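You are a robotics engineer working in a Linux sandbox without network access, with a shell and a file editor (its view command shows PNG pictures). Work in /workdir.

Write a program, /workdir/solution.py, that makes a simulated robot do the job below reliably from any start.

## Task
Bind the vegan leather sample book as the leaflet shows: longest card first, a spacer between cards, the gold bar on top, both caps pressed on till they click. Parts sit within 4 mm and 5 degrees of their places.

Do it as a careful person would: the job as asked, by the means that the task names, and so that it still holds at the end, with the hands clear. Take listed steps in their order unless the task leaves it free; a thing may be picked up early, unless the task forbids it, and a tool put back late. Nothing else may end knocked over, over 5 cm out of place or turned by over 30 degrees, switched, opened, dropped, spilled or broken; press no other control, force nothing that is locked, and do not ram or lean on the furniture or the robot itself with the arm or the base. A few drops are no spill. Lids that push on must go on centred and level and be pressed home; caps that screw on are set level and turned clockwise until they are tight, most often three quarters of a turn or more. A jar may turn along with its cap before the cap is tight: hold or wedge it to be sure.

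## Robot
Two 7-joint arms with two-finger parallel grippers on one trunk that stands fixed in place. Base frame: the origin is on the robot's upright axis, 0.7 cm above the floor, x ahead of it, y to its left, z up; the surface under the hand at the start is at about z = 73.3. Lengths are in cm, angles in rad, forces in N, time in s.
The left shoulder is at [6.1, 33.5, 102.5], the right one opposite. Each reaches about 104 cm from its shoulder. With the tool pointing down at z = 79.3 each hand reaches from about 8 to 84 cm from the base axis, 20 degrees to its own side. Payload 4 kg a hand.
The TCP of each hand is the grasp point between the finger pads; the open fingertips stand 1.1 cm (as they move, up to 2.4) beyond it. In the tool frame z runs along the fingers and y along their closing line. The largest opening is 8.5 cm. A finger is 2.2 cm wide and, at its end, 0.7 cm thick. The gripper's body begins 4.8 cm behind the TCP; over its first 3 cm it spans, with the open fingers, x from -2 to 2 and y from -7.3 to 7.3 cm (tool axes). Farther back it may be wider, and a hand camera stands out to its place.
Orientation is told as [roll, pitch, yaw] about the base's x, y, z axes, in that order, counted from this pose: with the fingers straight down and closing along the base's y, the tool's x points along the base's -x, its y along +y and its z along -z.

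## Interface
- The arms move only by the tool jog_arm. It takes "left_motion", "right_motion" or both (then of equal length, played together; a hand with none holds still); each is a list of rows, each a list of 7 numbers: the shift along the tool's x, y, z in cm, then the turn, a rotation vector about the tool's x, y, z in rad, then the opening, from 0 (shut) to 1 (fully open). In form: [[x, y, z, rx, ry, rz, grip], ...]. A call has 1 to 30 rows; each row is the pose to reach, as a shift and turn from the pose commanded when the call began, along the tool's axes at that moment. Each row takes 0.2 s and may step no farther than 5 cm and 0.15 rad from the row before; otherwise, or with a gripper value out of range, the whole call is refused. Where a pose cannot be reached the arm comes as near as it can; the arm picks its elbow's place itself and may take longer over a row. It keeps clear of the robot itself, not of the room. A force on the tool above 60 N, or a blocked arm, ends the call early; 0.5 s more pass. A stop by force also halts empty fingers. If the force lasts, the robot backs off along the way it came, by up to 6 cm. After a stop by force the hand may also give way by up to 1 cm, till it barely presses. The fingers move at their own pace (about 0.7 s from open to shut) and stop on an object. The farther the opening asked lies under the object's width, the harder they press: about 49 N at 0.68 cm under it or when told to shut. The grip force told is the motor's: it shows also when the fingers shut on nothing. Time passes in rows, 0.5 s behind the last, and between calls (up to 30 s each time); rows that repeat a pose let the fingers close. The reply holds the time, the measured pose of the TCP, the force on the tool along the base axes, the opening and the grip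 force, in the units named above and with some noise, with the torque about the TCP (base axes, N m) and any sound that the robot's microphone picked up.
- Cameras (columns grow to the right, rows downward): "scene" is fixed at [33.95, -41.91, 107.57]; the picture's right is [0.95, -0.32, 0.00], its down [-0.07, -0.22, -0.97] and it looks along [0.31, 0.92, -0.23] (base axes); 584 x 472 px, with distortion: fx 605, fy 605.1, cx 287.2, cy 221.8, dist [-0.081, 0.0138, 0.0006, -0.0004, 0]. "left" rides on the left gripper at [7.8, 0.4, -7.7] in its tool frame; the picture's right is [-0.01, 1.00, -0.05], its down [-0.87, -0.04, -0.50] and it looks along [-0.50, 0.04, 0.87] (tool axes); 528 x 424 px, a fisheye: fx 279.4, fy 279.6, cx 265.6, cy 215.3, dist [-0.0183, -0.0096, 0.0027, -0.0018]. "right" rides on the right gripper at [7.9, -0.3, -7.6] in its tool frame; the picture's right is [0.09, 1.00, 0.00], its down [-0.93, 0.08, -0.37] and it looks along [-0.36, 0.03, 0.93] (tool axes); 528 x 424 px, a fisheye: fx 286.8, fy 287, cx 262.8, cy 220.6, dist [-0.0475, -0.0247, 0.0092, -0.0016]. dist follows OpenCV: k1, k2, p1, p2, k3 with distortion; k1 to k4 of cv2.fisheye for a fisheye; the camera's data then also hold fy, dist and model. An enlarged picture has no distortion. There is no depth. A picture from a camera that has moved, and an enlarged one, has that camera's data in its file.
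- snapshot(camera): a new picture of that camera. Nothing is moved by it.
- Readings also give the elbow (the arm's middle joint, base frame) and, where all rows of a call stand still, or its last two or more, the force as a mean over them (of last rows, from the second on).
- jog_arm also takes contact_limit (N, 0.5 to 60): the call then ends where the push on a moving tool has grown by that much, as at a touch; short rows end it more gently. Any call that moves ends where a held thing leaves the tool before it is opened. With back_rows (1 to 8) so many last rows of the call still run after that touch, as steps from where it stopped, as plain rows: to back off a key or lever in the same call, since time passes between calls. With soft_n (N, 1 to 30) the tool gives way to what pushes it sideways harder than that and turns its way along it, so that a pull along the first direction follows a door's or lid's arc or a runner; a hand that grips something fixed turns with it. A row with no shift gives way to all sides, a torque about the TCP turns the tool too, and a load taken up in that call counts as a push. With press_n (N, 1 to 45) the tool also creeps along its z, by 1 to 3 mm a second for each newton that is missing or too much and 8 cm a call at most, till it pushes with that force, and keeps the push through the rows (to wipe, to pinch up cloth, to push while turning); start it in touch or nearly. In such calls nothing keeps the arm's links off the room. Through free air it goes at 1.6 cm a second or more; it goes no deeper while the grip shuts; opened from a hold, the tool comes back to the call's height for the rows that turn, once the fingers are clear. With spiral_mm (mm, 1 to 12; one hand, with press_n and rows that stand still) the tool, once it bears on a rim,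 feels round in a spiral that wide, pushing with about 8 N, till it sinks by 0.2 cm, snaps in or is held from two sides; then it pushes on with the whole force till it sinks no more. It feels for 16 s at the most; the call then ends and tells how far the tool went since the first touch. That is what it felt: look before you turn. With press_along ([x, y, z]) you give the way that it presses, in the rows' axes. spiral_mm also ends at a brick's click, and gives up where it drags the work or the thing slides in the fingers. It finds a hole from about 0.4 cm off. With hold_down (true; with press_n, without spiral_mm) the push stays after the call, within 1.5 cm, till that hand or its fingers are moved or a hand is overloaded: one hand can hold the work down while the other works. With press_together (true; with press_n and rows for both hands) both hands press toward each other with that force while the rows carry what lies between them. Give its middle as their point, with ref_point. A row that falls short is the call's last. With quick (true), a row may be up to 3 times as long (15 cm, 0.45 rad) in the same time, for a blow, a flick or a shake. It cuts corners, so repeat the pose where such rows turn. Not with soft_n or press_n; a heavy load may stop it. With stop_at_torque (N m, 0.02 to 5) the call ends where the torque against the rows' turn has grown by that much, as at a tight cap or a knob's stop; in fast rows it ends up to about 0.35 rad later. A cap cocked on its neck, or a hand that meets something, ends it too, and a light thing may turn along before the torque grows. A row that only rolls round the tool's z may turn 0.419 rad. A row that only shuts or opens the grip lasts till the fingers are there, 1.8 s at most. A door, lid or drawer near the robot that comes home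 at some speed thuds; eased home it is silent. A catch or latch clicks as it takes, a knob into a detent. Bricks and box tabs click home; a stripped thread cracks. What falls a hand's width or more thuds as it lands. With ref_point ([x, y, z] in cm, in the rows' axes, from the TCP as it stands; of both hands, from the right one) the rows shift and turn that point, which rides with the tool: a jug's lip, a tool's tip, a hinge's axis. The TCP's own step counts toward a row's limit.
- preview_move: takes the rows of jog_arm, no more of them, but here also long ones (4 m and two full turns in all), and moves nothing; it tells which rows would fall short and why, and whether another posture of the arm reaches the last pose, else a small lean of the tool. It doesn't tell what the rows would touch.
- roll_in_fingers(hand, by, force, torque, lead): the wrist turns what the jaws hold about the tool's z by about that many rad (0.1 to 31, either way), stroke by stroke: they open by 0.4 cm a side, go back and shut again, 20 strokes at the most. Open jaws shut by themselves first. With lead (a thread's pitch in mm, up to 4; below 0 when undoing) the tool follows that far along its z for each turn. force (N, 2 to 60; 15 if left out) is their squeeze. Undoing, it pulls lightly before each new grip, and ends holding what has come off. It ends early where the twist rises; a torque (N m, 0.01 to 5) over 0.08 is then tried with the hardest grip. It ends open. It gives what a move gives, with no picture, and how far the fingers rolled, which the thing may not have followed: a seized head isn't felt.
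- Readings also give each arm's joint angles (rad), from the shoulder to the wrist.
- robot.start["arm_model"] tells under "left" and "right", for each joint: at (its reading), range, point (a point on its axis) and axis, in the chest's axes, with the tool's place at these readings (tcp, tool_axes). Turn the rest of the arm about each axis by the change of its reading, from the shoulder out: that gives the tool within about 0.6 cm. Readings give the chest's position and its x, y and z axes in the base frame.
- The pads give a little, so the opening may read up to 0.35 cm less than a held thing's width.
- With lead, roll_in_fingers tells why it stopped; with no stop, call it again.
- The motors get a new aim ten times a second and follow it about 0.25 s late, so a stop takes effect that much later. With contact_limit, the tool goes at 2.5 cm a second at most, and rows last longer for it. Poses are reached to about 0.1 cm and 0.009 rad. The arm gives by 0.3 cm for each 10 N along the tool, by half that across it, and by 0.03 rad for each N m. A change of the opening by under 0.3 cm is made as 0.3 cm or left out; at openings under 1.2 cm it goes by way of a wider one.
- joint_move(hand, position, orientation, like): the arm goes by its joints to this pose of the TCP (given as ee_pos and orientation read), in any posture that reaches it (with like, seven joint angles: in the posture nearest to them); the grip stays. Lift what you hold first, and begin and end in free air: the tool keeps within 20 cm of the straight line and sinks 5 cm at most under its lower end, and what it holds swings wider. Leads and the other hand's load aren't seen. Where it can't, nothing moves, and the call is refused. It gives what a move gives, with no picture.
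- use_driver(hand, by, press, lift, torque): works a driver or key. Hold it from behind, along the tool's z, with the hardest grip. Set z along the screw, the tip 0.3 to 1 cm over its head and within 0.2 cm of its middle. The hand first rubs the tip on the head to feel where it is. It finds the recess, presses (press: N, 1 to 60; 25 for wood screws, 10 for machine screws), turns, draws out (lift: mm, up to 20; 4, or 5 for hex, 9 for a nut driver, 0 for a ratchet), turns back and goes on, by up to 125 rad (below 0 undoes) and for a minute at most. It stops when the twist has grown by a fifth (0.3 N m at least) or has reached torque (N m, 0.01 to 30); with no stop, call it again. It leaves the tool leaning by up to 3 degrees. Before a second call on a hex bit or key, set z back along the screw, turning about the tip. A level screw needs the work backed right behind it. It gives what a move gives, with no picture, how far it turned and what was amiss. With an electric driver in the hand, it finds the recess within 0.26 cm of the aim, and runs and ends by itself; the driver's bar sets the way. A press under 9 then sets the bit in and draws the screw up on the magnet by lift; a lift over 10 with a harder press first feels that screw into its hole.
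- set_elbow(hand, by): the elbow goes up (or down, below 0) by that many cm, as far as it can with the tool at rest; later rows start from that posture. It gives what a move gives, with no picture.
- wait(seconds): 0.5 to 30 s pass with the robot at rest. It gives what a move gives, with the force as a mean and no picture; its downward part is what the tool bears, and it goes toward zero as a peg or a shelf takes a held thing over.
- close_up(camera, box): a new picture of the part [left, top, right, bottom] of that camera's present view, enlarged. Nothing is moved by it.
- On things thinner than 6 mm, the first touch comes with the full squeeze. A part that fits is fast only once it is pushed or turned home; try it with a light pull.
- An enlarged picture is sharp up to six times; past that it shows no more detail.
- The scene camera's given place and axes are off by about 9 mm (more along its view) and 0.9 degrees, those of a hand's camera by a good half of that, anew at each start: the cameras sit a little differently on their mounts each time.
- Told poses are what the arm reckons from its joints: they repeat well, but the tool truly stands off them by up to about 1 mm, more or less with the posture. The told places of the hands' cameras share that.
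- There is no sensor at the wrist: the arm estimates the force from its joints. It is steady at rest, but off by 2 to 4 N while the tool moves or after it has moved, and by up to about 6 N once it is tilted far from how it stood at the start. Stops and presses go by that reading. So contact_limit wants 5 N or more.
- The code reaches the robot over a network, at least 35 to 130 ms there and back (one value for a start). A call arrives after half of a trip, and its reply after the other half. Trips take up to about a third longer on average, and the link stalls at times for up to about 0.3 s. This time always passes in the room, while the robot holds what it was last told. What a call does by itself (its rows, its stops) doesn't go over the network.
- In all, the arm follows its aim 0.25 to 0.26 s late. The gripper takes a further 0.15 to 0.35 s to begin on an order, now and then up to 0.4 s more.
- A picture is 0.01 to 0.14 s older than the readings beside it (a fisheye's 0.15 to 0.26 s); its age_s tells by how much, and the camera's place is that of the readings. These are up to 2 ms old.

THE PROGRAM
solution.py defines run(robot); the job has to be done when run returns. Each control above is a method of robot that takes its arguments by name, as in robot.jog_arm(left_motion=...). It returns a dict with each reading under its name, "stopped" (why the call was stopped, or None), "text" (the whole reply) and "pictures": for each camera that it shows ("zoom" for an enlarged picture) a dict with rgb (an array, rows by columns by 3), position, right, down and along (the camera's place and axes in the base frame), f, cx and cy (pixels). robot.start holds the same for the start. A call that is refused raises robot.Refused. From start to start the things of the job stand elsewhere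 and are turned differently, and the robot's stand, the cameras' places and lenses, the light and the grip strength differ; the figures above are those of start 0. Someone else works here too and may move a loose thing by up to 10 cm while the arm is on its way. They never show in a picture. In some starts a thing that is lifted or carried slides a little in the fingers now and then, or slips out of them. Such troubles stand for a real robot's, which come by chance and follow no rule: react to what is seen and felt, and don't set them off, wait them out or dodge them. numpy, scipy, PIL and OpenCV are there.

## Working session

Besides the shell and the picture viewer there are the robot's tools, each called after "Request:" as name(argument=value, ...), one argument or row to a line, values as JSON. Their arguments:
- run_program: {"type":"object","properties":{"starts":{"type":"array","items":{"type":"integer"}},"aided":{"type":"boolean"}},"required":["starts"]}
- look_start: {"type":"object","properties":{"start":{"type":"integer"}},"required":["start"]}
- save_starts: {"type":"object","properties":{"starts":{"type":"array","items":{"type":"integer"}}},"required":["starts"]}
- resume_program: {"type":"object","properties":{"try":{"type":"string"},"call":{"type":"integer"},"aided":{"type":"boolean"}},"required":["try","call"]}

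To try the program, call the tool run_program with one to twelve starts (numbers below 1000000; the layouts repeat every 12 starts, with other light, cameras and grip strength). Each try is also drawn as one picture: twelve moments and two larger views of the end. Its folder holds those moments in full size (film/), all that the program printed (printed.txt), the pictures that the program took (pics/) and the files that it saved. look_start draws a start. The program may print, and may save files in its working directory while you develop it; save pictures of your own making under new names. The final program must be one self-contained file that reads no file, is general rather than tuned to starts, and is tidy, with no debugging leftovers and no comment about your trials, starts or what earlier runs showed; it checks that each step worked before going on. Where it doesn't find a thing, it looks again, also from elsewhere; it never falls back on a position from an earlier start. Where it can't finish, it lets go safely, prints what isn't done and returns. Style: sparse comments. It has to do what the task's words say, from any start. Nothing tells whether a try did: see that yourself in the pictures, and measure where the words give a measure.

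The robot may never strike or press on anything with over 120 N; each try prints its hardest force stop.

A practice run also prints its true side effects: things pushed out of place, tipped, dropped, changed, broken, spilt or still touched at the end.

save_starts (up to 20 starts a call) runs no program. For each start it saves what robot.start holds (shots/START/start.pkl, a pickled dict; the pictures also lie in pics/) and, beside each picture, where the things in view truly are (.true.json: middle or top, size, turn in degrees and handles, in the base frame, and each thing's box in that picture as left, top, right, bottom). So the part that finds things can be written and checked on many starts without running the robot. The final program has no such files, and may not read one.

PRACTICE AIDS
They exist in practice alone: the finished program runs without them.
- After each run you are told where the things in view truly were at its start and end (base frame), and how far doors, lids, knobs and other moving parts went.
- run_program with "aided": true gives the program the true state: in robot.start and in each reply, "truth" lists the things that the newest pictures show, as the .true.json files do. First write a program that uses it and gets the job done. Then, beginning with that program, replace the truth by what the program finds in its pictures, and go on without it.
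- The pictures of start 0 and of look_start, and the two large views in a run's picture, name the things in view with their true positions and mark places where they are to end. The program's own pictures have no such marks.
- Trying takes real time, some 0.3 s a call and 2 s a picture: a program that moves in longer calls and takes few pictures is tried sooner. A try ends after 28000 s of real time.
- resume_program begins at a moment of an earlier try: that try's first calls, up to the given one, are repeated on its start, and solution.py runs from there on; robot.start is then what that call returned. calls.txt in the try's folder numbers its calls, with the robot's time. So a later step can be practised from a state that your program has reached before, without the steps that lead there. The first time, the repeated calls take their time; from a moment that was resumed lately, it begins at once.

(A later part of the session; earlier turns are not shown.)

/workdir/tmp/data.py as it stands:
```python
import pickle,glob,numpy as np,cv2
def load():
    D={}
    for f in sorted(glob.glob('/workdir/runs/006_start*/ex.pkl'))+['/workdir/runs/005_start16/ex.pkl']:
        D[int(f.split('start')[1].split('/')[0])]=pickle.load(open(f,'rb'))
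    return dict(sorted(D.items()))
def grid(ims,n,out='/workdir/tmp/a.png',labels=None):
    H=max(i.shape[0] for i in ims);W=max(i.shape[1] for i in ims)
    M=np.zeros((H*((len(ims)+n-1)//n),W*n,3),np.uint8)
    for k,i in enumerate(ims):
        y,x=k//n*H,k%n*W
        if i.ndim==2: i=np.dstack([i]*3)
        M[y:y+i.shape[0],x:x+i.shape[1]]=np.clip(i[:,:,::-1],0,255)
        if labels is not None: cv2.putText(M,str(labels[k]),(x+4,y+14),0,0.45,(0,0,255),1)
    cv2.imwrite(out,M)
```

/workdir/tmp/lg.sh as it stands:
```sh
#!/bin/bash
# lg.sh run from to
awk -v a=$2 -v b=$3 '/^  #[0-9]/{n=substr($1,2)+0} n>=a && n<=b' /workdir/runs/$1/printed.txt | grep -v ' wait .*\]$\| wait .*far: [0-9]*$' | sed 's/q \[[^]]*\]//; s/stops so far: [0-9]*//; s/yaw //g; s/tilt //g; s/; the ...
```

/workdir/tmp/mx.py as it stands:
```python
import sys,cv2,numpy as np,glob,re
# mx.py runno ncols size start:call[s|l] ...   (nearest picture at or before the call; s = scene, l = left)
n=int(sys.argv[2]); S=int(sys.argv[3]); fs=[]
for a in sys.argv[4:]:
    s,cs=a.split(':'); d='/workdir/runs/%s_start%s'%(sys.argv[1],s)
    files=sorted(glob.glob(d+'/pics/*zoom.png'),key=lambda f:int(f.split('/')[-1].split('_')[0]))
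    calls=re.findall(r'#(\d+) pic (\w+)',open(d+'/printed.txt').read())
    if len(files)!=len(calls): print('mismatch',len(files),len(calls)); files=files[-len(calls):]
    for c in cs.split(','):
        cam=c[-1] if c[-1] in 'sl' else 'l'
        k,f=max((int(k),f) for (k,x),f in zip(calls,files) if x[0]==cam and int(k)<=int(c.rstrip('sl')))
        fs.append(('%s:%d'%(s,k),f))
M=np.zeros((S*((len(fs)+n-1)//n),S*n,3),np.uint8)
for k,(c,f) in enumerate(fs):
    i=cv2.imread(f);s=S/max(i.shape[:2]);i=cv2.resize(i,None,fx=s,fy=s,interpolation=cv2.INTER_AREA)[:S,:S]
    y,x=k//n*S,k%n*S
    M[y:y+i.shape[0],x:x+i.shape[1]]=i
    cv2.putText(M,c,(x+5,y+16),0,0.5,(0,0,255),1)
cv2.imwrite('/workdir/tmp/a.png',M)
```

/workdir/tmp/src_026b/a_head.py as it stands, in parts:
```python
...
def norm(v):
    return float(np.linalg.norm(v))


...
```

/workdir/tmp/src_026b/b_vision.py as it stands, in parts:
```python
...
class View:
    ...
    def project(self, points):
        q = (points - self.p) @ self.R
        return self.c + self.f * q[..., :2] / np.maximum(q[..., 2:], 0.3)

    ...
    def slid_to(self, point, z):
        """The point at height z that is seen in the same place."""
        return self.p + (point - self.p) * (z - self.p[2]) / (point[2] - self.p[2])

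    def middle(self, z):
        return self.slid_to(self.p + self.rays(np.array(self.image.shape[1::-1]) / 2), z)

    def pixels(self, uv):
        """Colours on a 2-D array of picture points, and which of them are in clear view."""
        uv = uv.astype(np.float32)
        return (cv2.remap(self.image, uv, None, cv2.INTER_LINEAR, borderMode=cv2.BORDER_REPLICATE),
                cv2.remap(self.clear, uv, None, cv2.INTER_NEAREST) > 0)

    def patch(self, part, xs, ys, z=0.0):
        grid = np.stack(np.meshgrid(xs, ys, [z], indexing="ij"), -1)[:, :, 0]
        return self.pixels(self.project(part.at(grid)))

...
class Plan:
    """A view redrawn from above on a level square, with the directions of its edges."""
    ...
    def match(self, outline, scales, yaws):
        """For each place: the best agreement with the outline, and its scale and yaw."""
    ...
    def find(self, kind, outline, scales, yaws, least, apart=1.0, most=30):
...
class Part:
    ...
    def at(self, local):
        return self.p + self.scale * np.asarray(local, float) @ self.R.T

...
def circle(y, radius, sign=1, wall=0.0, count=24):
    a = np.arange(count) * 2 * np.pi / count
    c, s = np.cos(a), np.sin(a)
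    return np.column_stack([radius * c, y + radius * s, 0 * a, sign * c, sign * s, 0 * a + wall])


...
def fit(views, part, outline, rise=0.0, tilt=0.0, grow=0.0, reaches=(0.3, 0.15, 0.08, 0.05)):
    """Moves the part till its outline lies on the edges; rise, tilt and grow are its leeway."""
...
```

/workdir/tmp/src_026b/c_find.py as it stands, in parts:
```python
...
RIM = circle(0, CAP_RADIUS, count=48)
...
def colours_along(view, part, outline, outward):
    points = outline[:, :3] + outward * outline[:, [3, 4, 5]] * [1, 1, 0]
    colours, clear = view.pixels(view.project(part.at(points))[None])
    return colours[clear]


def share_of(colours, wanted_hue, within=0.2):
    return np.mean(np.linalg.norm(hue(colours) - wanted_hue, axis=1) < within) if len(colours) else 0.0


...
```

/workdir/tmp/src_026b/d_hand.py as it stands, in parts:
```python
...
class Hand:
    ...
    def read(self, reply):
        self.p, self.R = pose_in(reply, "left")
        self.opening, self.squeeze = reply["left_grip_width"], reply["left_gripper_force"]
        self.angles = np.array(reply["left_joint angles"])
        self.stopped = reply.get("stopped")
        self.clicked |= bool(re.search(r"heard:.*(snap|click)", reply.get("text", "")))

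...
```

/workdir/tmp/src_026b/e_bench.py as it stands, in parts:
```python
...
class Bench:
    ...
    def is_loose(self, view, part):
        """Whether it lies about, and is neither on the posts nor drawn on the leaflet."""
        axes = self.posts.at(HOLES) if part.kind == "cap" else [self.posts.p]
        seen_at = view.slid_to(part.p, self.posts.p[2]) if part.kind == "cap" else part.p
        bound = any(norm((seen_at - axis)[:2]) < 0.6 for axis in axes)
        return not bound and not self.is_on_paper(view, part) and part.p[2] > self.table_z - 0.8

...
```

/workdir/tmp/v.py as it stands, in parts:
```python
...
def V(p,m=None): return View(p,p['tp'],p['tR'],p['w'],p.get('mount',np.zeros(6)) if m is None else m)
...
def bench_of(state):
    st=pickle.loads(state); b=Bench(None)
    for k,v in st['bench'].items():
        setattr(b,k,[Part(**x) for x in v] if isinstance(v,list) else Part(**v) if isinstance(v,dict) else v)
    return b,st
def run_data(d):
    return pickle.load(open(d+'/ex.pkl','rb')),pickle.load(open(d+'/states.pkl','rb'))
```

```bash
cd /workdir && python3 tmp/ev.py 027 1200; for s in 109 110 111 112; do echo == $s; awk '/^  #[0-9]/{n=substr($1,2)+0} /^(STRAY|rescue|barrel|TROUBLE|DROP)/{print n, $0}' runs/027_start$s/printed.txt | cut -c1-150; done
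```

```text
109 222 |cap0 63:DROP0.4 |cap1 77:stray(0,0) 90:DROP0.5 |cap2 104:stray(0,0) 108:cannot 118:stray(0,0) 122:cannot 132:stray(0,0) 136:cannot 146:stray(0,0) 150:cannot 160:stray(0,0) 164:cannot 174:stray(0,0) 178:cannot 188:stray(0,0) 192:cannot 202:stray(0,0) 206:cannot 216:stray(0,0) 220:cannot 221:Stopped at the card 1: it cannot be taken as
110 204 |cap0 64:DROP0.1 |cap1 78:stray(0,0) 93:thud 93:DROP0.4 |cap2 107:stray(0,0) 121:DROP0.5 |cap3 135:stray(0,0) 136:rescue 155:notstay 167:stray(0,0) 168:rescue 199:DROP0.1 DONE
111 370 |cap0 62:DROP0.1 |cap1 76:stray(0,0) 92:DROP0.0 |cap2 109:stray(0,0) 110:rescue 130:notstay 142:stray(0,0) 143:rescue 176:DROP0.3 |cap3 190:stray(0,0) 199:met 211:stray(0,0) 220:met 232:stray(0,0) 241:met 253:stray(0,0) 262:met 274:stray(0,0) 283:met 295:stray(0,0) 304:met 316:stray(0,0) 325:met 337:stray(0,0) 346:met 358:stray(0,0) 367:met 369:Stopped at the card 1: the fingers met somet
112 173 |cap0 62:DROP0.0 |cap1 76:stray(0,0) 91:DROP0.3 |cap2 105:stray(0,0) 121:thud 121:DROP0.0 |cap3 136:stray(0,0) 137:rescue 168:DROP0.1 DONE
== 109
63 DROP 0.403
67 TROUBLE it was not found
77 barrel <toppled cap [81.32 51.38 75.38] yaw 105.0 tilt 0.0 0.0 s0.931 q0.83>
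77 STRAY <cap [81.42 51.01 75.38] yaw -0.3 tilt 0.0 0.0 s0.931 q0.95>
90 DROP 0.509
94 TROUBLE it was not found
104 barrel <toppled cap [82.19 37.5  75.38] yaw 168.0 tilt 0.0 0.0 s0.931 q0.46>
104 STRAY <cap [82.19 37.5  75.38] yaw 2.4 tilt -0.0 0.0 s0.931 q0.87>
108 TROUBLE it cannot be taken as it lies
118 barrel <toppled cap [82.19 37.51 75.38] yaw 147.0 tilt 0.0 0.0 s0.931 q0.50>
118 STRAY <cap [82.19 37.51 75.38] yaw 2.5 tilt -0.0 0.0 s0.931 q0.87>
122 TROUBLE it cannot be taken as it lies
132 barrel <toppled cap [82.19 37.48 75.38] yaw 108.0 tilt 0.0 0.0 s0.931 q0.53>
132 STRAY <cap [82.18 37.5  75.38] yaw 2.4 tilt -0.0 0.0 s0.931 q0.87>
136 TROUBLE it cannot be taken as it lies
146 barrel <toppled cap [82.18 37.5  75.38] yaw 144.0 tilt 0.0 0.0 s0.931 q0.54>
146 STRAY <cap [82.18 37.5  75.38] yaw 2.6 tilt -0.0 0.0 s0.931 q0.86>
150 TROUBLE it cannot be taken as it lies
160 barrel <toppled cap [82.18 37.51 75.38] yaw 144.0 tilt 0.0 0.0 s0.931 q0.53>
160 STRAY <cap [82.18 37.51 75.38] yaw -6.0 tilt -0.0 0.0 s0.931 q0.87>
164 TROUBLE it cannot be taken as it lies
174 barrel <toppled cap [82.19 37.52 75.38] yaw 138.0 tilt 0.0 0.0 s0.931 q0.47>
174 STRAY <cap [82.19 37.52 75.38] yaw 3.1 tilt -0.0 0.0 s0.931 q0.86>
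178 TROUBLE it cannot be taken as it lies
188 barrel <toppled cap [82.18 37.53 75.38] yaw 159.0 tilt 0.0 0.0 s0.931 q0.52>
188 STRAY <cap [82.18 37.53 75.38] yaw -6.4 tilt -0.0 0.0 s0.931 q0.87>
192 TROUBLE it cannot be taken as it lies
202 barrel <toppled cap [82.21 37.52 75.38] yaw 159.0 tilt 0.0 0.0 s0.931 q0.46>
202 STRAY <cap [82.21 37.52 75.38] yaw 2.4 tilt -0.0 0.0 s0.931 q0.87>
206 TROUBLE it cannot be taken as it lies
216 barrel <toppled cap [82.18 37.49 75.38] yaw 147.0 tilt 0.0 0.0 s0.931 q0.49>
216 STRAY <cap [82.18 37.49 75.38] yaw 3.0 tilt -0.0 0.0 s0.931 q0.87>
220 TROUBLE it cannot be taken as it lies
== 110
64 DROP 0.194
68 TROUBLE it was not found
78 barrel <toppled cap [65.76 43.71 74.33] yaw 171.0 tilt 0.0 0.0 s1.032 q0.71>
78 STRAY <cap [65.76 43.71 74.33] yaw 4.2 tilt -0.0 0.0 s1.032 q0.99>
93 DROP 0.426
97 TROUBLE it was not found
107 barrel <toppled cap [72.32 56.86 74.33] yaw 6.0 tilt 0.0 0.0 s1.032 q1.02>
107 STRAY <cap [72.32 56.86 74.33] yaw 6.3 tilt 0.0 0.0 s1.032 q0.98>
121 DROP 0.517
125 TROUBLE it was not found
135 barrel <toppled cap [65.66 43.47 74.33] yaw 30.0 tilt 0.0 0.0 s1.032 q11.63>
135 STRAY <toppled cap [65.66 43.47 74.33] yaw 30.0 tilt 0.0 0.0 s1.032 q11.63>
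136 rescue 4.450 2.448 [  0.   0. 180.] [0.    0.    1.772]
155 TROUBLE it did not stay where it was seen
167 barrel <toppled cap [64.93 43.39 74.33] yaw -78.0 tilt 0.0 0.0 s1.032 q14.71>
167 STRAY <toppled cap [64.93 43.39 74.33] yaw -78.0 tilt 0.0 0.0 s1.032 q14.71>
168 rescue 5.450 2.448 [-0.    57.296 -0.   ] [1.328 0.    1.447]
199 DROP 0.142
== 111
62 DROP 0.195
66 TROUBLE it was not found
76 barrel <toppled cap [64.83 45.25 74.79] yaw 105.0 tilt 0.0 0.0 s0.923 q0.96>
76 STRAY <cap [64.93 44.88 74.79] yaw -5.0 tilt 0.0 0.0 s0.923 q0.93>
92 DROP 0.002
96 TROUBLE it was not found
109 barrel <toppled cap [67.09 44.91 74.79] yaw -135.0 tilt 0.0 0.0 s0.923 q11.81>
109 STRAY <toppled cap [67.09 44.91 74.79] yaw -135.0 tilt 0.0 0.0 s0.923 q11.81>
110 rescue 4.450 2.284 [  0.   0. 180.] [0.    0.    1.857]
130 TROUBLE it did not stay where it was seen
142 barrel <toppled cap [62.73 57.9  74.79] yaw 111.0 tilt 0.0 0.0 s0.923 q14.98>
142 STRAY <toppled cap [62.73 57.9  74.79] yaw 111.0 tilt 0.0 0.0 s0.923 q14.98>
143 rescue 5.450 2.284 [ 0.    57.296 -0.   ] [1.458 0.    1.53 ]
176 DROP 0.318
180 TROUBLE it was not found
190 barrel <toppled cap [67.7  46.64 74.79] yaw -42.0 tilt 0.0 0.0 s0.923 q0.88>
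190 STRAY <cap [67.41 46.9  74.79] yaw 2.3 tilt -0.0 0.0 s0.923 q0.94>
199 TROUBLE the fingers met something
211 barrel <toppled cap [67.35 47.37 74.79] yaw 99.0 tilt 0.0 0.0 s0.923 q0.95>
211 STRAY <cap [67.41 46.99 74.79] yaw 8.2 tilt 0.0 0.0 s0.923 q0.88>
220 TROUBLE the fingers met something
232 barrel <toppled cap [67.34 47.35 74.79] yaw 102.0 tilt 0.0 0.0 s0.923 q0.95>
232 STRAY <cap [67.42 46.97 74.79] yaw 3.4 tilt 0.0 0.0 s0.923 q0.87>
241 TROUBLE the fingers met something
253 barrel <toppled cap [67.75 46.67 74.79] yaw -39.0 tilt 0.0 0.0 s0.923 q0.90>
253 STRAY <cap [67.45 46.92 74.79] yaw -0.6 tilt -0.0 0.0 s0.923 q0.93>
262 TROUBLE the fingers met something
274 barrel <toppled cap [67.32 47.35 74.79] yaw 102.0 tilt 0.0 0.0 s0.923 q1.01>
274 STRAY <cap [67.4  46.97 74.79] yaw 5.0 tilt 0.0 0.0 s0.923 q0.88>
283 TROUBLE the fingers met something
295 barrel <toppled cap [67.8  46.81 74.79] yaw -21.0 tilt 0.0 0.0 s0.923 q0.85>
295 STRAY <cap [67.44 46.95 74.79] yaw -17.3 tilt -0.0 0.0 s0.923 q0.94>
304 TROUBLE the fingers met something
316 barrel <toppled cap [67.82 46.8  74.79] yaw -18.0 tilt 0.0 0.0 s0.923 q0.87>
316 STRAY <cap [67.45 46.92 74.79] yaw 4.2 tilt -0.0 0.0 s0.923 q0.94>
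325 TROUBLE the fingers met something
337 barrel <toppled cap [67.73 46.66 74.79] yaw -42.0 tilt 0.0 0.0 s0.923 q0.89>
337 STRAY <cap [67.44 46.92 74.79] yaw 0.6 tilt -0.0 0.0 s0.923 q0.92>
346 TROUBLE the fingers met something
358 barrel <toppled cap [67.72 46.72 74.79] yaw -33.0 tilt 0.0 0.0 s0.923 q0.83>
358 STRAY <cap [67.39 46.93 74.79] yaw 2.4 tilt 0.0 0.0 s0.923 q0.93>
367 TROUBLE the fingers met something
== 112
62 DROP 0.084
66 TROUBLE it was not found
76 barrel <toppled cap [74.31 31.14 75.3 ] yaw 93.0 tilt 0.0 0.0 s1.068 q0.78>
76 STRAY <cap [74.33 30.75 75.3 ] yaw -0.3 tilt 0.0 0.0 s1.068 q0.96>
91 DROP 0.316
95 TROUBLE it was not found
105 barrel <toppled cap [77.62 27.51 75.3 ] yaw 144.0 tilt 0.0 0.0 s1.068 q0.72>
105 STRAY <cap [77.6  27.53 75.3 ] yaw 14.3 tilt -0.0 -0.0 s1.068 q0.99>
121 DROP 0.023
125 TROUBLE it was not found
136 barrel <toppled cap [87.29 48.36 75.3 ] yaw -132.0 tilt 0.0 0.0 s1.068 q16.29>
136 STRAY <toppled cap [87.29 48.36 75.3 ] yaw -132.0 tilt 0.0 0.0 s1.068 q16.29>
137 rescue 5.331 2.501 [ 0.    57.296 -0.   ] [ 1.286 -0.     1.42 ]
168 DROP 0.169
```

```bash
cd /workdir && python3 tmp/mx.py 027 4 380 109:104,107,105s 111:190,193,197,191s 110:175 && bash tmp/lg.sh 027_start111 190 200
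```

```text
 #190 pic left 35
barrel <toppled cap [67.7 46.64 74.79] -42.0 0.0 0.0 s0.923 q0.88>
STRAY <cap [67.41 46.9 74.79] 2.3 -0.0 0.0 s0.923 q0.94>
 #191 pic scene 36
 #192 joint_move [66.85, 46.79, 84.47] F [0.0, 0.0, 0.1] w 7.39 0.2 
 #194 pic left 36
seen <cap [67.44 46.98 75.21] -4.3 0.0 0.0 s0.923 q0.87>
 #195 jog_arm [66.79, 46.83, 79.12] F [1.2, -0.8, 0.1] w 2.41 0.3 
 #197 pic left 37
close <cap [67.42 46.98 75.21] 12.3 0.0 0.0 s0.925 q1.00>
grasp 2.000 2.384
 #198 jog_arm [66.82, 46.84, 78.76] F [0.6, -0.4, 0.3] w 2.41 0.1 
 #199 jog_arm [66.88, 46.82, 78.36] F [1.4, -0.1, 0.2] w 2.41 0.1 stopped in row 5 : the force on the tool changed by as much as was asked
TROUBLE the fingers met something
 #200 jog_arm [66.79, 46.87, 78.34] F [1.7, 0.0, -0.2] w 3.0 0.1 
```

View /workdir/tmp/a.png

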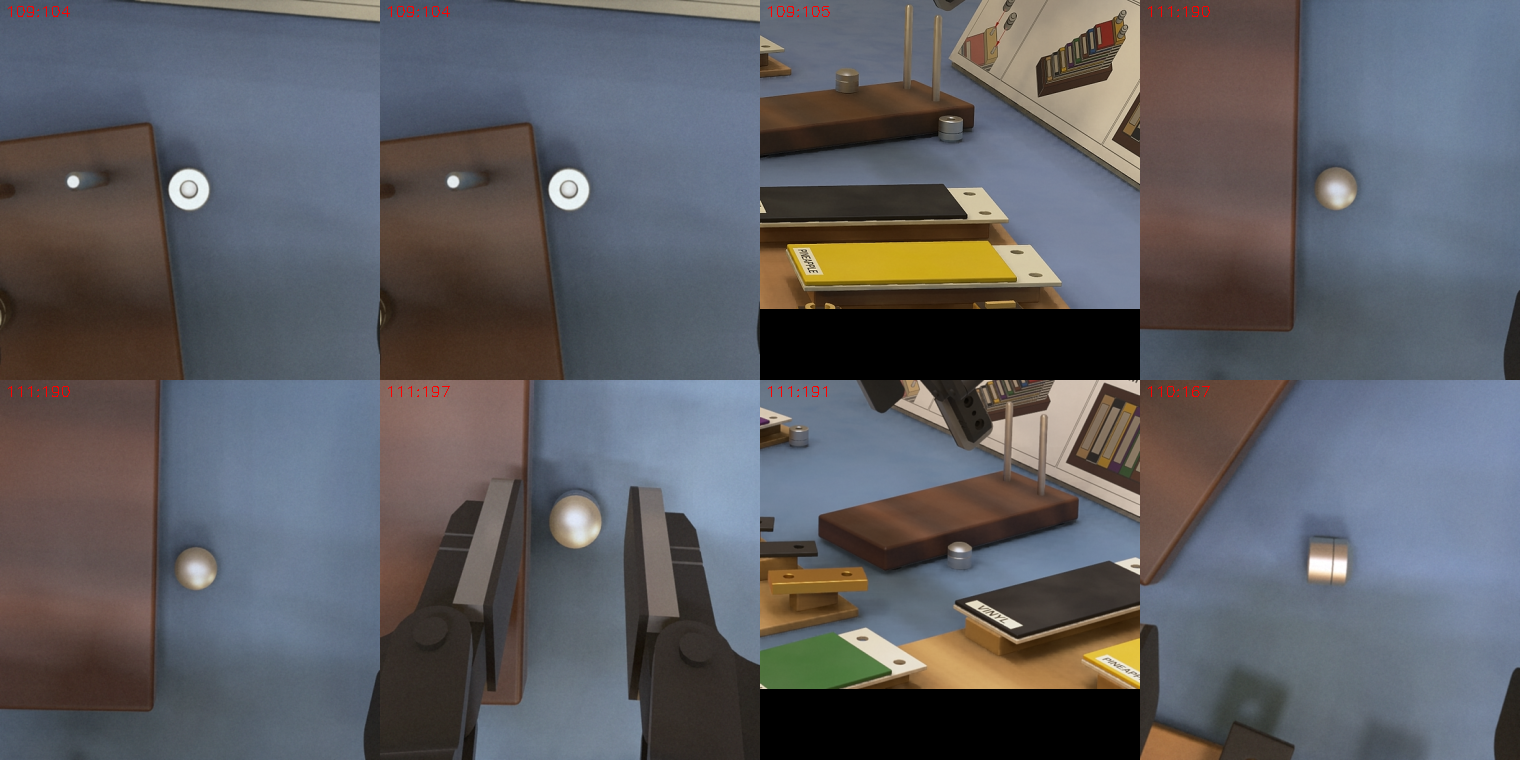

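```bash
cd /workdir && cat tmp/slips.py; python3 tmp/slips.py 2>&1 | tail -20 | cut -c1-220; cat tmp/v.py; cat tmp/t15.py
```

```text
import glob,re
n=0
for d in sorted(glob.glob('/workdir/runs/*_start*')):
    t=open(d+'/printed.txt').read(); cur=None; steps=t.count('=====')
    n+=steps
    for l in t.splitlines():
        if l.startswith('====='): cur=l[6:]
        if 'joint_move' in l and 'held thing left' in l: print(d[-12:],cur,l[:70])
print('steps',n)
/019_start53 cap   #590 joint_move [56.41, 41.3, 84.9] F [0.7, 2.5, -0.6] w 0.0 45.7 q 
/019_start56 card 3   #258 joint_move [70.83, 60.85, 85.26] F [-0.5, -1.6, 1.8] w 5.21 0.1
/019_start60 bar 7   #522 joint_move [68.74, 31.37, 83.73] F [-0.8, -1.4, -1.0] w 5.25 0.
/022_start78 spacer 2   #197 joint_move [58.9, 44.3, 84.04] F [0.2, -0.4, -0.7] w 5.17 0.1 q
/023_start86 spacer 5   #660 joint_move [65.31, 39.66, 84.7] F [-0.1, 1.4, 2.0] w 1.71 0.0 q
/023_start88 spacer 3   #678 joint_move [68.19, 31.85, 85.84] F [-0.5, -1.7, -0.9] w 1.73 0.
steps 914
import sys,time,pickle;sys.path.insert(0,'/workdir/tmp')
from data import *
import glob
for f in sorted(glob.glob('/workdir/src/[a-y]_*.py')): exec(compile(open(f).read(),f,'exec'))
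np.set_printoptions(suppress=True,precision=3,linewidth=170)
def S(a):
    if isinstance(a, Part):
        t = np.degrees(twist(yawed(-a.yaw) @ a.R))
        return "<%s%s %s yaw %.1f tilt %.1f %.1f s%.3f q%.2f>" % (a.kind, a.rank if a.rank >= 0 else "", a.p.round(2), np.degrees(a.yaw), t[0], t[1], a.scale, a.quality)
    return "%.3f" % a if isinstance(a, float) else str(a)
def say(*a): print(*map(S,a))
def log(*a): pass
def V(p,m=None): return View(p,p['tp'],p['tR'],p['w'],p.get('mount',np.zeros(6)) if m is None else m)
def draw(v,items,up=1):
    im=v.image.copy();im[v.clear==0]*=np.array([0.6,1.3,0.6]);im=np.clip(im,0,255).astype(np.uint8)
    im=cv2.resize(im,None,fx=up,fy=up,interpolation=cv2.INTER_CUBIC if up>1 else cv2.INTER_AREA)
    for part,o,txt in items:
        for u in (v.project(part.at(o[:,:3]))+0.5)*up-0.5:
            if 0<=u[0]<im.shape[1]-1 and 0<=u[1]<im.shape[0]-1: im[int(round(u[1])),int(round(u[0]))]=(255,0,255)
        u=v.project(part.p)*up;cv2.putText(im,txt,(int(u[0])-20,int(u[1])),0,0.4,(0,255,0),1)
    return im
def bench_of(state):
    st=pickle.loads(state); b=Bench(None)
    for k,v in st['bench'].items():
        setattr(b,k,[Part(**x) for x in v] if isinstance(v,list) else Part(**v) if isinstance(v,dict) else v)
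    return b,st
def run_data(d):
    return pickle.load(open(d+'/ex.pkl','rb')),pickle.load(open(d+'/states.pkl','rb'))
from v import *
import types,re
for run,cs in (('026_start106',(97,100,105)),('026_start107',(94,97,102)),('026_start108',(94,97,100)),('026_start105',(104,107,112)),('023_start86',(1022,1025,1012))):
    d='/workdir/runs/'+run
    shots,states=run_data(d); t=open(d+'/printed.txt').read(); b,_=bench_of(states[max(states)])
    b.hand=Hand(types.SimpleNamespace(start=pickle.loads(pickle.load(open(d+'/start.pkl','rb')))))
    K=dict(re.findall(r'#(\d+) pic left (\d+)',t)); views=[V(shots[int(K[str(c)])]) for c in cs]
    b.look_from=lambda *a:views[2:]
    t0=time.time(); p=b.find_stray_cap(views[:2]); t1=time.time(); b.forget(p.p)
    try:
        g,down=righting_grasp(b,p,[]); say(run,p,g.merit,g.opening,p.R.T@g.R[:,2],down[0],down[1][:,2],t1-t0,time.time()-t1)
    except Trouble as e: say(run,p,e,time.time()-t1)
```

```bash
cd /workdir/tmp && cat > t16.py <<'E'
from v import *
import re,os
from multiprocessing import Pool
def one(d):
    shots,states=run_data(d); t=open(d+'/printed.txt').read(); b,_=bench_of(states[max(states)])
    out=[];k=None;n=None;tiles=[]
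    for l in t.splitlines():
        m=re.match(r'  #(\d+) pic left (\d+)',l)
        if m: n,k=map(int,m.groups())
        if l.startswith(('seen','close','STRAY')):
            for m in re.finditer(r'<cap \[([^]]*)\]',l):
                p=np.array(m.group(1).split(),float); v=V(shots[k])
                p=v.slid_to(p,b.table_z+1.2*b.scale)
                cap=fit([v],Part('cap',p,np.eye(3),b.scale),RIM,grow=0.05,reaches=(0.15,0.08,0.05))
                R=np.array([v.pixels(v.project(cap.at(circle(0,r,count=48)[:,:3]))[None])[0][0].mean(1) for r in (0.2,0.25,0.3,0.35,0.45,0.55)])
                hole=np.percentile(R[:4].min(0)/R[4],70)
                rings = [colours_along(v, cap, RIM, -d) for d in (0.15, 0.3, 0.45, 0.6, 0.7)]
                if len(rings[3])<24: continue
                dim, bright = np.percentile(np.vstack(rings).mean(1), [5, 97])
                out.append((d[-3:],n,l[:5],round(float(hole),2),round(float(rings[2].mean()/rings[1].mean()),2),round(float(bright/b.white.mean()),2),round(float(dim/bright),2),round(float(rings[3].mean()/bright),2)))
    return out
if __name__=='__main__':
    ds=[d for d in sorted(glob.glob('/workdir/runs/02[2467]_start*')) if os.path.exists(d+'/ex.pkl')]
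    R=sum(Pool(4).map(one,ds),[])
    print(len(R))
    for c in (3,4,5,6,7):
        print(c,[(r[0],r[1],r[c]) for r in sorted(R,key=lambda r:r[c]) if not (r[0]=='109' and r[1]>110)][:12])
E
time python3 t16.py; nproc
```

```text
231
3 [('112', 105, 0.5), ('110', 87, 0.54), ('109', 104, 0.62), ('110', 78, 0.62), ('112', 109, 0.66), ('110', 152, 0.7), ('110', 190, 0.71), ('110', 84, 0.74), ('109', 108, 0.75), ('t95', 502, 0.79), ('107', 80, 0.82), ('110', 193, 0.88)]
4 [('112', 105, 0.45), ('109', 104, 0.57), ('110', 78, 0.57), ('112', 109, 0.61), ('112', 115, 0.61), ('110', 87, 0.63), ('110', 84, 0.68), ('109', 108, 0.71), ('110', 190, 0.75), ('110', 152, 0.79), ('t95', 502, 0.88), ('107', 80, 0.88)]
5 [('t98', 536, 0.5), ('t99', 541, 0.54), ('110', 190, 0.71), ('101', 522, 0.78), ('110', 152, 0.78), ('101', 525, 0.91), ('t76', 584, 0.94), ('100', 487, 0.94), ('101', 496, 0.95), ('t92', 456, 0.96), ('110', 107, 0.97), ('111', 86, 0.97)]
6 [('112', 115, 0.28), ('t79', 655, 0.37), ('t94', 444, 0.37), ('t90', 485, 0.38), ('107', 102, 0.38), ('107', 106, 0.38), ('107', 57, 0.39), ('110', 87, 0.39), ('107', 80, 0.4), ('110', 193, 0.4), ('112', 105, 0.4), ('t79', 173, 0.41)]
7 [('107', 80, 0.42), ('t95', 502, 0.48), ('110', 155, 0.49), ('110', 193, 0.51), ('110', 58, 0.52), ('107', 57, 0.53), ('t90', 511, 0.57), ('t73', 678, 0.58), ('110', 190, 0.58), ('110', 152, 0.59), ('110', 152, 0.6), ('110', 87, 0.62)]
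2
real	0m3.665s
user	0m2.317s
sys	0m3.362s
```

```bash
cd /workdir/tmp && cat > t17.py <<'E'
from v import *
import re
L=[('027_start112',(76,105,109,115)),('027_start110',(58,78,84,87,152,155,190,193)),('027_start109',(104,108)),('024_start95',(502,)),('026_start107',(57,80)),('024_start98',(536,)),('024_start99',(541,)),('024_start90',(511,))]
T=[]
for run,cs in L:
    d='/workdir/runs/'+run
    shots,states=run_data(d); t=open(d+'/printed.txt').read(); b,_=bench_of(states[max(states)])
    for l in t.splitlines():
        m=re.match(r'  #(\d+) pic left (\d+)',l)
        if m: n,k=map(int,m.groups())
        if l.startswith(('seen','close','STRAY')) and n in cs:
            for m in re.finditer(r'<cap \[([^]]*)\]',l):
                p=np.array(m.group(1).split(),float); v=V(shots[k]); g=np.linspace(1.3,-1.3,160)
                im=np.clip(v.patch(Part('cap',p,np.eye(3),b.scale),g,g)[0],0,255).astype(np.uint8)[:,:,::-1].copy()
                cv2.putText(im,'%s:%d %s'%(run[-3:],n,l[:5]),(2,12),0,0.42,(0,0,255),1); T.append(im)
while len(T)%8: T.append(T[0]*0)
cv2.imwrite('a.png',np.vstack([np.hstack(T[i:i+8]) for i in range(0,len(T),8)]))
E
python3 t17.py
```

```text
(no output)
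```

View /workdir/tmp/a.png

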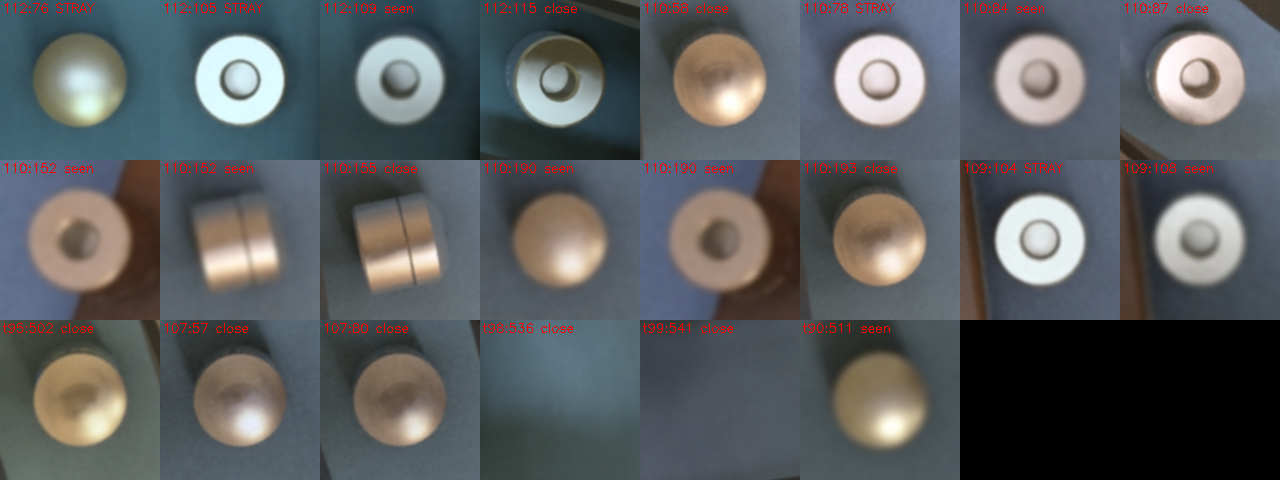

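```bash
cd /workdir/tmp && cat > t18.py <<'E'
from v import *
import re,os
from multiprocessing import Pool
def one(d):
    shots,states=run_data(d); t=open(d+'/printed.txt').read(); b,_=bench_of(states[min(states)])
    known=[p.p for p in b.parts if p.kind=='cap']; mount=pickle.loads(states[min(states)])['mount']
    out=[];ks=list(range(6))
    for l in t.splitlines():
        m=re.match(r'  #(\d+) pic left (\d+)',l)
        if m: n,k=map(int,m.groups())
        if l.startswith('seen'): ks.append(k)
    for k in ks:
        v=V(shots[k],mount); z=b.table_z+1.2*b.scale; mid=v.middle(z)
        res = float(np.clip(0.6 * v.f / norm(v.p - mid), 8, 14))
        for rough in Plan(v, mid, 24 if k<6 else 14, res).find("cap", RIM, b.scale*np.array([0.95, 1, 1.06]), [0], 0.7, 1.0, 40):
            cap = fit([v], rough, RIM, grow=0.05, reaches=(0.15, 0.08, 0.05))
            rings = [colours_along(v, cap, RIM, -d) for d in (0.15, 0.3, 0.45, 0.6, 0.7)]
            if len(rings[3])<24 or not b.is_loose(v,cap): continue
            dim, bright = np.percentile(np.vstack(rings).mean(1), [5, 97])
            table = share_of(colours_along(v, cap, RIM, 0.7), b.table_hue)
            R=np.array([v.pixels(v.project(cap.at(circle(0,r,count=48)[:,:3]))[None])[0][0].mean(1) for r in (0.27,0.4)])
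            true=any(norm((cap.p-q)[:2])<1.2 for q in known)
            out.append((d[-3:],k,true,*[round(float(x),2) for x in (rough.quality,bright/b.white.mean(),dim/bright,rings[3].mean()/bright,table,np.median(R[0]/R[1]),cap.quality)],cap.p[:2].round(0).tolist()))
    return out
if __name__=='__main__':
    ds=[d for d in sorted(glob.glob('/workdir/runs/0[12]*_start*')) if os.path.exists(d+'/states.pkl') and d.split('/')[-1][:3] in ('019','022','023','024','026','027')]
    R=[]
    for d in ds:
        try: R+=one(d)
        except Exception as e: print(d,repr(e)[:60])
    pickle.dump(R,open('caps.pkl','wb'))
    T=[r for r in R if r[2]];F=[r for r in R if not r[2]]
    print(len(T),len(F))
    for c,nm in zip(range(3,10),'q bright dim mid table bore fq'.split()): print(nm,sorted(r[c] for r in T)[:14])
    G=[r for r in F if r[4]>0.5 and r[5]>0.22 and r[6]>0.35 and r[7]>0.4]
    print(len(G)); 
    for r in G[:40]: print(r)
E
time python3 t18.py
```

```text
472 306
q [0.7, 0.71, 0.71, 0.71, 0.72, 0.72, 0.72, 0.72, 0.73, 0.73, 0.74, 0.78, 0.79, 0.8]
bright [0.57, 0.65, 0.74, 0.78, 0.89, 0.89, 0.89, 0.91, 0.94, 0.94, 0.95, 0.96, 0.97, 0.97]
dim [0.26, 0.26, 0.27, 0.36, 0.37, 0.38, 0.38, 0.38, 0.38, 0.4, 0.41, 0.41, 0.41, 0.41]
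mid [0.57, 0.57, 0.62, 0.64, 0.65, 0.66, 0.67, 0.68, 0.71, 0.71, 0.72, 0.72, 0.72, 0.72]
table [0.6, 0.69, 0.72, 0.79, 0.81, 1.0, 1.0, 1.0, 1.0, 1.0, 1.0, 1.0, 1.0, 1.0]
bore [0.97, 0.98, 0.98, 1.0, 1.0, 1.0, 1.01, 1.01, 1.02, 1.02, 1.03, 1.03, 1.03, 1.03]
fq [0.0, 0.0, 0.0, 0.23, 0.25, 0.25, 0.27, 0.44, 0.44, 0.44, 0.46, 0.46, 0.48, 0.5]
106
('t53', 4, False, 0.77, 1.0, 0.43, 0.49, 0.94, 0.83, 0.67, [63.0, 13.0])
('t53', 5, False, 0.73, 0.89, 0.45, 0.54, 0.88, 0.84, 0.77, [63.0, 13.0])
('t53', 5, False, 0.72, 0.93, 0.45, 0.53, 0.71, 0.72, 0.83, [64.0, 7.0])
('t53', 85, False, 0.8, 0.93, 0.36, 0.37, 0.65, 0.54, 0.62, [63.0, 13.0])
('t55', 0, False, 0.9, 1.06, 0.35, 0.38, 0.6, 0.65, 0.75, [60.0, 8.0])
('t55', 1, False, 0.85, 1.03, 0.37, 0.41, 0.58, 0.62, 0.83, [60.0, 8.0])
('t56', 4, False, 0.85, 0.99, 0.35, 0.37, 0.73, 0.75, 0.88, [59.0, 11.0])
('t56', 5, False, 0.81, 1.08, 0.37, 0.43, 0.73, 0.71, 0.94, [59.0, 11.0])
('t57', 0, False, 0.85, 0.98, 0.33, 0.37, 0.79, 0.62, 0.9, [57.0, 16.0])
('t57', 1, False, 0.86, 0.97, 0.33, 0.4, 0.77, 0.63, 0.88, [57.0, 16.0])
('t60', 121, False, 0.95, 1.23, 0.5, 0.79, 1.0, 1.12, 1.0, [68.0, 47.0])
('t73', 4, False, 0.85, 1.02, 0.3, 0.36, 0.62, 0.51, 0.81, [60.0, 2.0])
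('t73', 5, False, 0.85, 0.95, 0.3, 0.39, 0.62, 0.59, 0.81, [60.0, 2.0])
('t74', 4, False, 0.8, 1.15, 0.34, 0.36, 0.94, 0.68, 0.73, [63.0, 13.0])
('t74', 5, False, 0.85, 1.12, 0.32, 0.38, 0.56, 0.61, 0.85, [61.0, 8.0])
('t74', 5, False, 0.82, 1.09, 0.36, 0.36, 0.81, 0.59, 0.96, [63.0, 13.0])
('t75', 1, False, 0.86, 1.03, 0.29, 0.37, 0.58, 0.63, 0.88, [62.0, 15.0])
('t77', 4, False, 0.79, 0.95, 0.31, 0.37, 0.73, 0.53, 0.85, [64.0, 7.0])
('t77', 5, False, 0.77, 0.89, 0.35, 0.38, 0.88, 0.63, 0.88, [63.0, 13.0])
('t78', 5, False, 0.88, 0.87, 0.31, 0.44, 0.75, 0.66, 0.79, [59.0, -1.0])
('t81', 1, False, 0.88, 0.98, 0.27, 0.37, 0.79, 0.55, 0.81, [57.0, 16.0])
('t82', 0, False, 0.84, 1.04, 0.33, 0.39, 0.81, 0.78, 0.85, [57.0, 20.0])
('t82', 0, False, 0.84, 1.1, 0.34, 0.42, 0.81, 0.56, 0.83, [56.0, 15.0])
('t82', 1, False, 0.82, 0.94, 0.35, 0.36, 0.79, 0.61, 0.88, [58.0, 21.0])
('t83', 125, False, 0.92, 0.91, 0.34, 0.37, 0.58, 0.98, 0.88, [57.0, 14.0])
('t83', 416, False, 0.9, 0.96, 0.47, 0.9, 1.0, 1.22, 0.1, [69.0, 42.0])
('t86', 4, False, 0.85, 0.93, 0.34, 0.37, 0.58, 0.56, 0.83, [61.0, 8.0])
('t86', 5, False, 0.84, 0.94, 0.38, 0.39, 0.83, 0.59, 0.85, [63.0, 13.0])
('t86', 5, False, 0.84, 0.97, 0.36, 0.4, 0.58, 0.57, 0.92, [61.0, 8.0])
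('t86', 176, False, 0.79, 0.98, 0.49, 0.84, 1.0, 1.06, 0.29, [77.0, 42.0])
('t86', 180, False, 0.77, 0.93, 0.49, 0.81, 1.0, 1.06, 0.38, [77.0, 42.0])
('t86', 184, False, 0.77, 0.97, 0.49, 0.84, 1.0, 1.06, 0.5, [77.0, 42.0])
('t86', 188, False, 0.78, 0.91, 0.5, 0.84, 1.0, 1.06, 0.31, [77.0, 42.0])
('t86', 192, False, 0.78, 1.01, 0.47, 0.74, 1.0, 1.03, 0.38, [77.0, 42.0])
('t86', 196, False, 0.76, 1.01, 0.47, 0.75, 1.0, 1.05, 0.52, [77.0, 42.0])
('t86', 200, False, 0.78, 1.04, 0.47, 0.73, 1.0, 1.04, 0.44, [77.0, 42.0])
('t86', 204, False, 0.78, 1.06, 0.52, 0.85, 1.0, 1.07, 0.4, [77.0, 42.0])
('t86', 208, False, 0.77, 0.95, 0.47, 0.74, 1.0, 1.06, 0.48, [77.0, 42.0])
('t86', 212, False, 0.79, 1.02, 0.5, 0.82, 1.0, 1.06, 0.35, [77.0, 42.0])
('t87', 0, False, 0.7, 1.05, 0.23, 0.8, 0.79, 1.0, 0.48, [51.0, 6.0])
real	0m37.145s
user	0m33.662s
sys	0m4.191s
```

```bash
cd /workdir/tmp && cat > t19.py <<'E'
from v import *
R=pickle.load(open('caps.pkl','rb'))
F=[r for r in R if not r[2] and r[4]>0.5 and r[5]>0.22 and r[7]>0.4]
for lo,hi in ((0.35,0.42),(0.42,0.5),(0.5,0.58)):
    G=[r for r in F if lo<r[6]<=hi]; print(lo,hi,len(G),[(r[0],r[1],r[3],r[6],r[8]) for r in G if r[8]>0.85])
print([(r[0],r[1],r[3],r[4],r[6],r[7],r[8],r[9]) for r in F if r[6]>0.58 and r[0]!='t86'])
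T=[]
for s,k,xy in [(r[0],r[1],r[-1]) for r in F if 0.42<r[6]<=0.58][:16]:
    d=[d for d in glob.glob('/workdir/runs/0[12]*_start*') if d.endswith(s) and d.split('/')[-1][:3] in ('019','022','023','024','026','027')][0]
    shots,states=run_data(d); b,st=bench_of(states[min(states)]); v=V(shots[k],st['mount']); g=np.linspace(2,-2,150)
    im=np.clip(v.patch(Part('cap',np.array([*xy,b.table_z+1.2]),np.eye(3),b.scale),g,g)[0],0,255).astype(np.uint8)[:,:,::-1].copy()
    cv2.putText(im,'%s:%d'%(s,k),(2,12),0,0.42,(0,0,255),1); T.append(im)
while len(T)%8: T.append(T[0]*0)
cv2.imwrite('a.png',np.vstack([np.hstack(T[i:i+8]) for i in range(0,len(T),8)]))
E
python3 t19.py
```

```text
0.35 0.42 54 [('t83', 125, 0.92, 0.37, 0.98)]
0.42 0.5 5 []
0.5 0.58 2 []
[('t60', 121, 0.95, 1.23, 0.79, 1.0, 1.12, 1.0), ('t83', 416, 0.9, 0.96, 0.9, 1.0, 1.22, 0.1), ('t87', 0, 0.7, 1.05, 0.8, 0.79, 1.0, 0.48), ('t98', 115, 0.95, 1.07, 0.89, 1.0, 1.22, 1.0), ('t99', 116, 0.95, 1.25, 0.89, 1.0, 1.21, 1.0), ('105', 30, 0.71, 1.08, 0.62, 1.0, 1.02, 0.56), ('107', 23, 0.74, 1.16, 0.67, 1.0, 0.96, 0.46), ('108', 23, 0.74, 1.02, 0.87, 1.0, 1.04, 0.46), ('109', 25, 0.99, 1.39, 0.69, 0.73, 0.62, 1.0), ('109', 29, 0.99, 1.35, 0.71, 0.73, 0.61, 1.0), ('109', 33, 0.99, 1.42, 0.7, 0.75, 0.63, 1.0), ('109', 37, 0.99, 1.32, 0.7, 0.73, 0.61, 1.0), ('109', 41, 0.99, 1.35, 0.69, 0.73, 0.6, 1.0), ('109', 45, 0.99, 1.22, 0.7, 0.73, 0.6, 1.0), ('109', 49, 0.99, 1.29, 0.69, 0.75, 0.64, 1.0), ('109', 53, 0.99, 1.37, 0.71, 0.73, 0.61, 1.0), ('109', 57, 0.99, 1.38, 0.69, 0.71, 0.6, 1.0), ('110', 19, 0.99, 1.06, 0.74, 1.0, 0.55, 1.0), ('110', 31, 0.96, 0.78, 0.61, 0.56, 0.71, 0.9), ('110', 31, 0.7, 1.16, 0.63, 1.0, 0.98, 0.46), ('110', 36, 0.96, 1.08, 0.69, 1.0, 1.05, 1.0), ('110', 36, 0.95, 0.72, 0.61, 0.56, 0.68, 0.52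), ('111', 25, 0.73, 1.05, 0.86, 1.0, 1.09, 0.4), ('111', 30, 0.95, 1.14, 0.96, 1.0, 1.22, 1.0), ('111', 36, 0.94, 1.0, 0.95, 0.9, 1.21, 0.31), ('111', 41, 0.94, 1.08, 0.95, 0.88, 1.19, 0.81), ('111', 46, 0.95, 1.1, 0.95, 0.85, 1.21, 1.0), ('111', 51, 0.94, 1.03, 0.94, 0.85, 1.19, 0.94), ('111', 56, 0.95, 1.14, 0.94, 0.85, 1.2, 1.0), ('111', 61, 0.94, 1.09, 0.95, 0.85, 1.21, 0.88), ('111', 66, 0.95, 0.99, 0.95, 0.88, 1.19, 0.98), ('111', 71, 0.95, 1.06, 0.95, 0.9, 1.19, 1.0), ('111', 76, 0.95, 1.01, 0.94, 0.85, 1.21, 1.0), ('112', 25, 0.99, 1.11, 0.63, 1.0, 0.46, 1.0), ('112', 31, 0.96, 1.19, 0.92, 1.0, 1.24, 1.0)]
```

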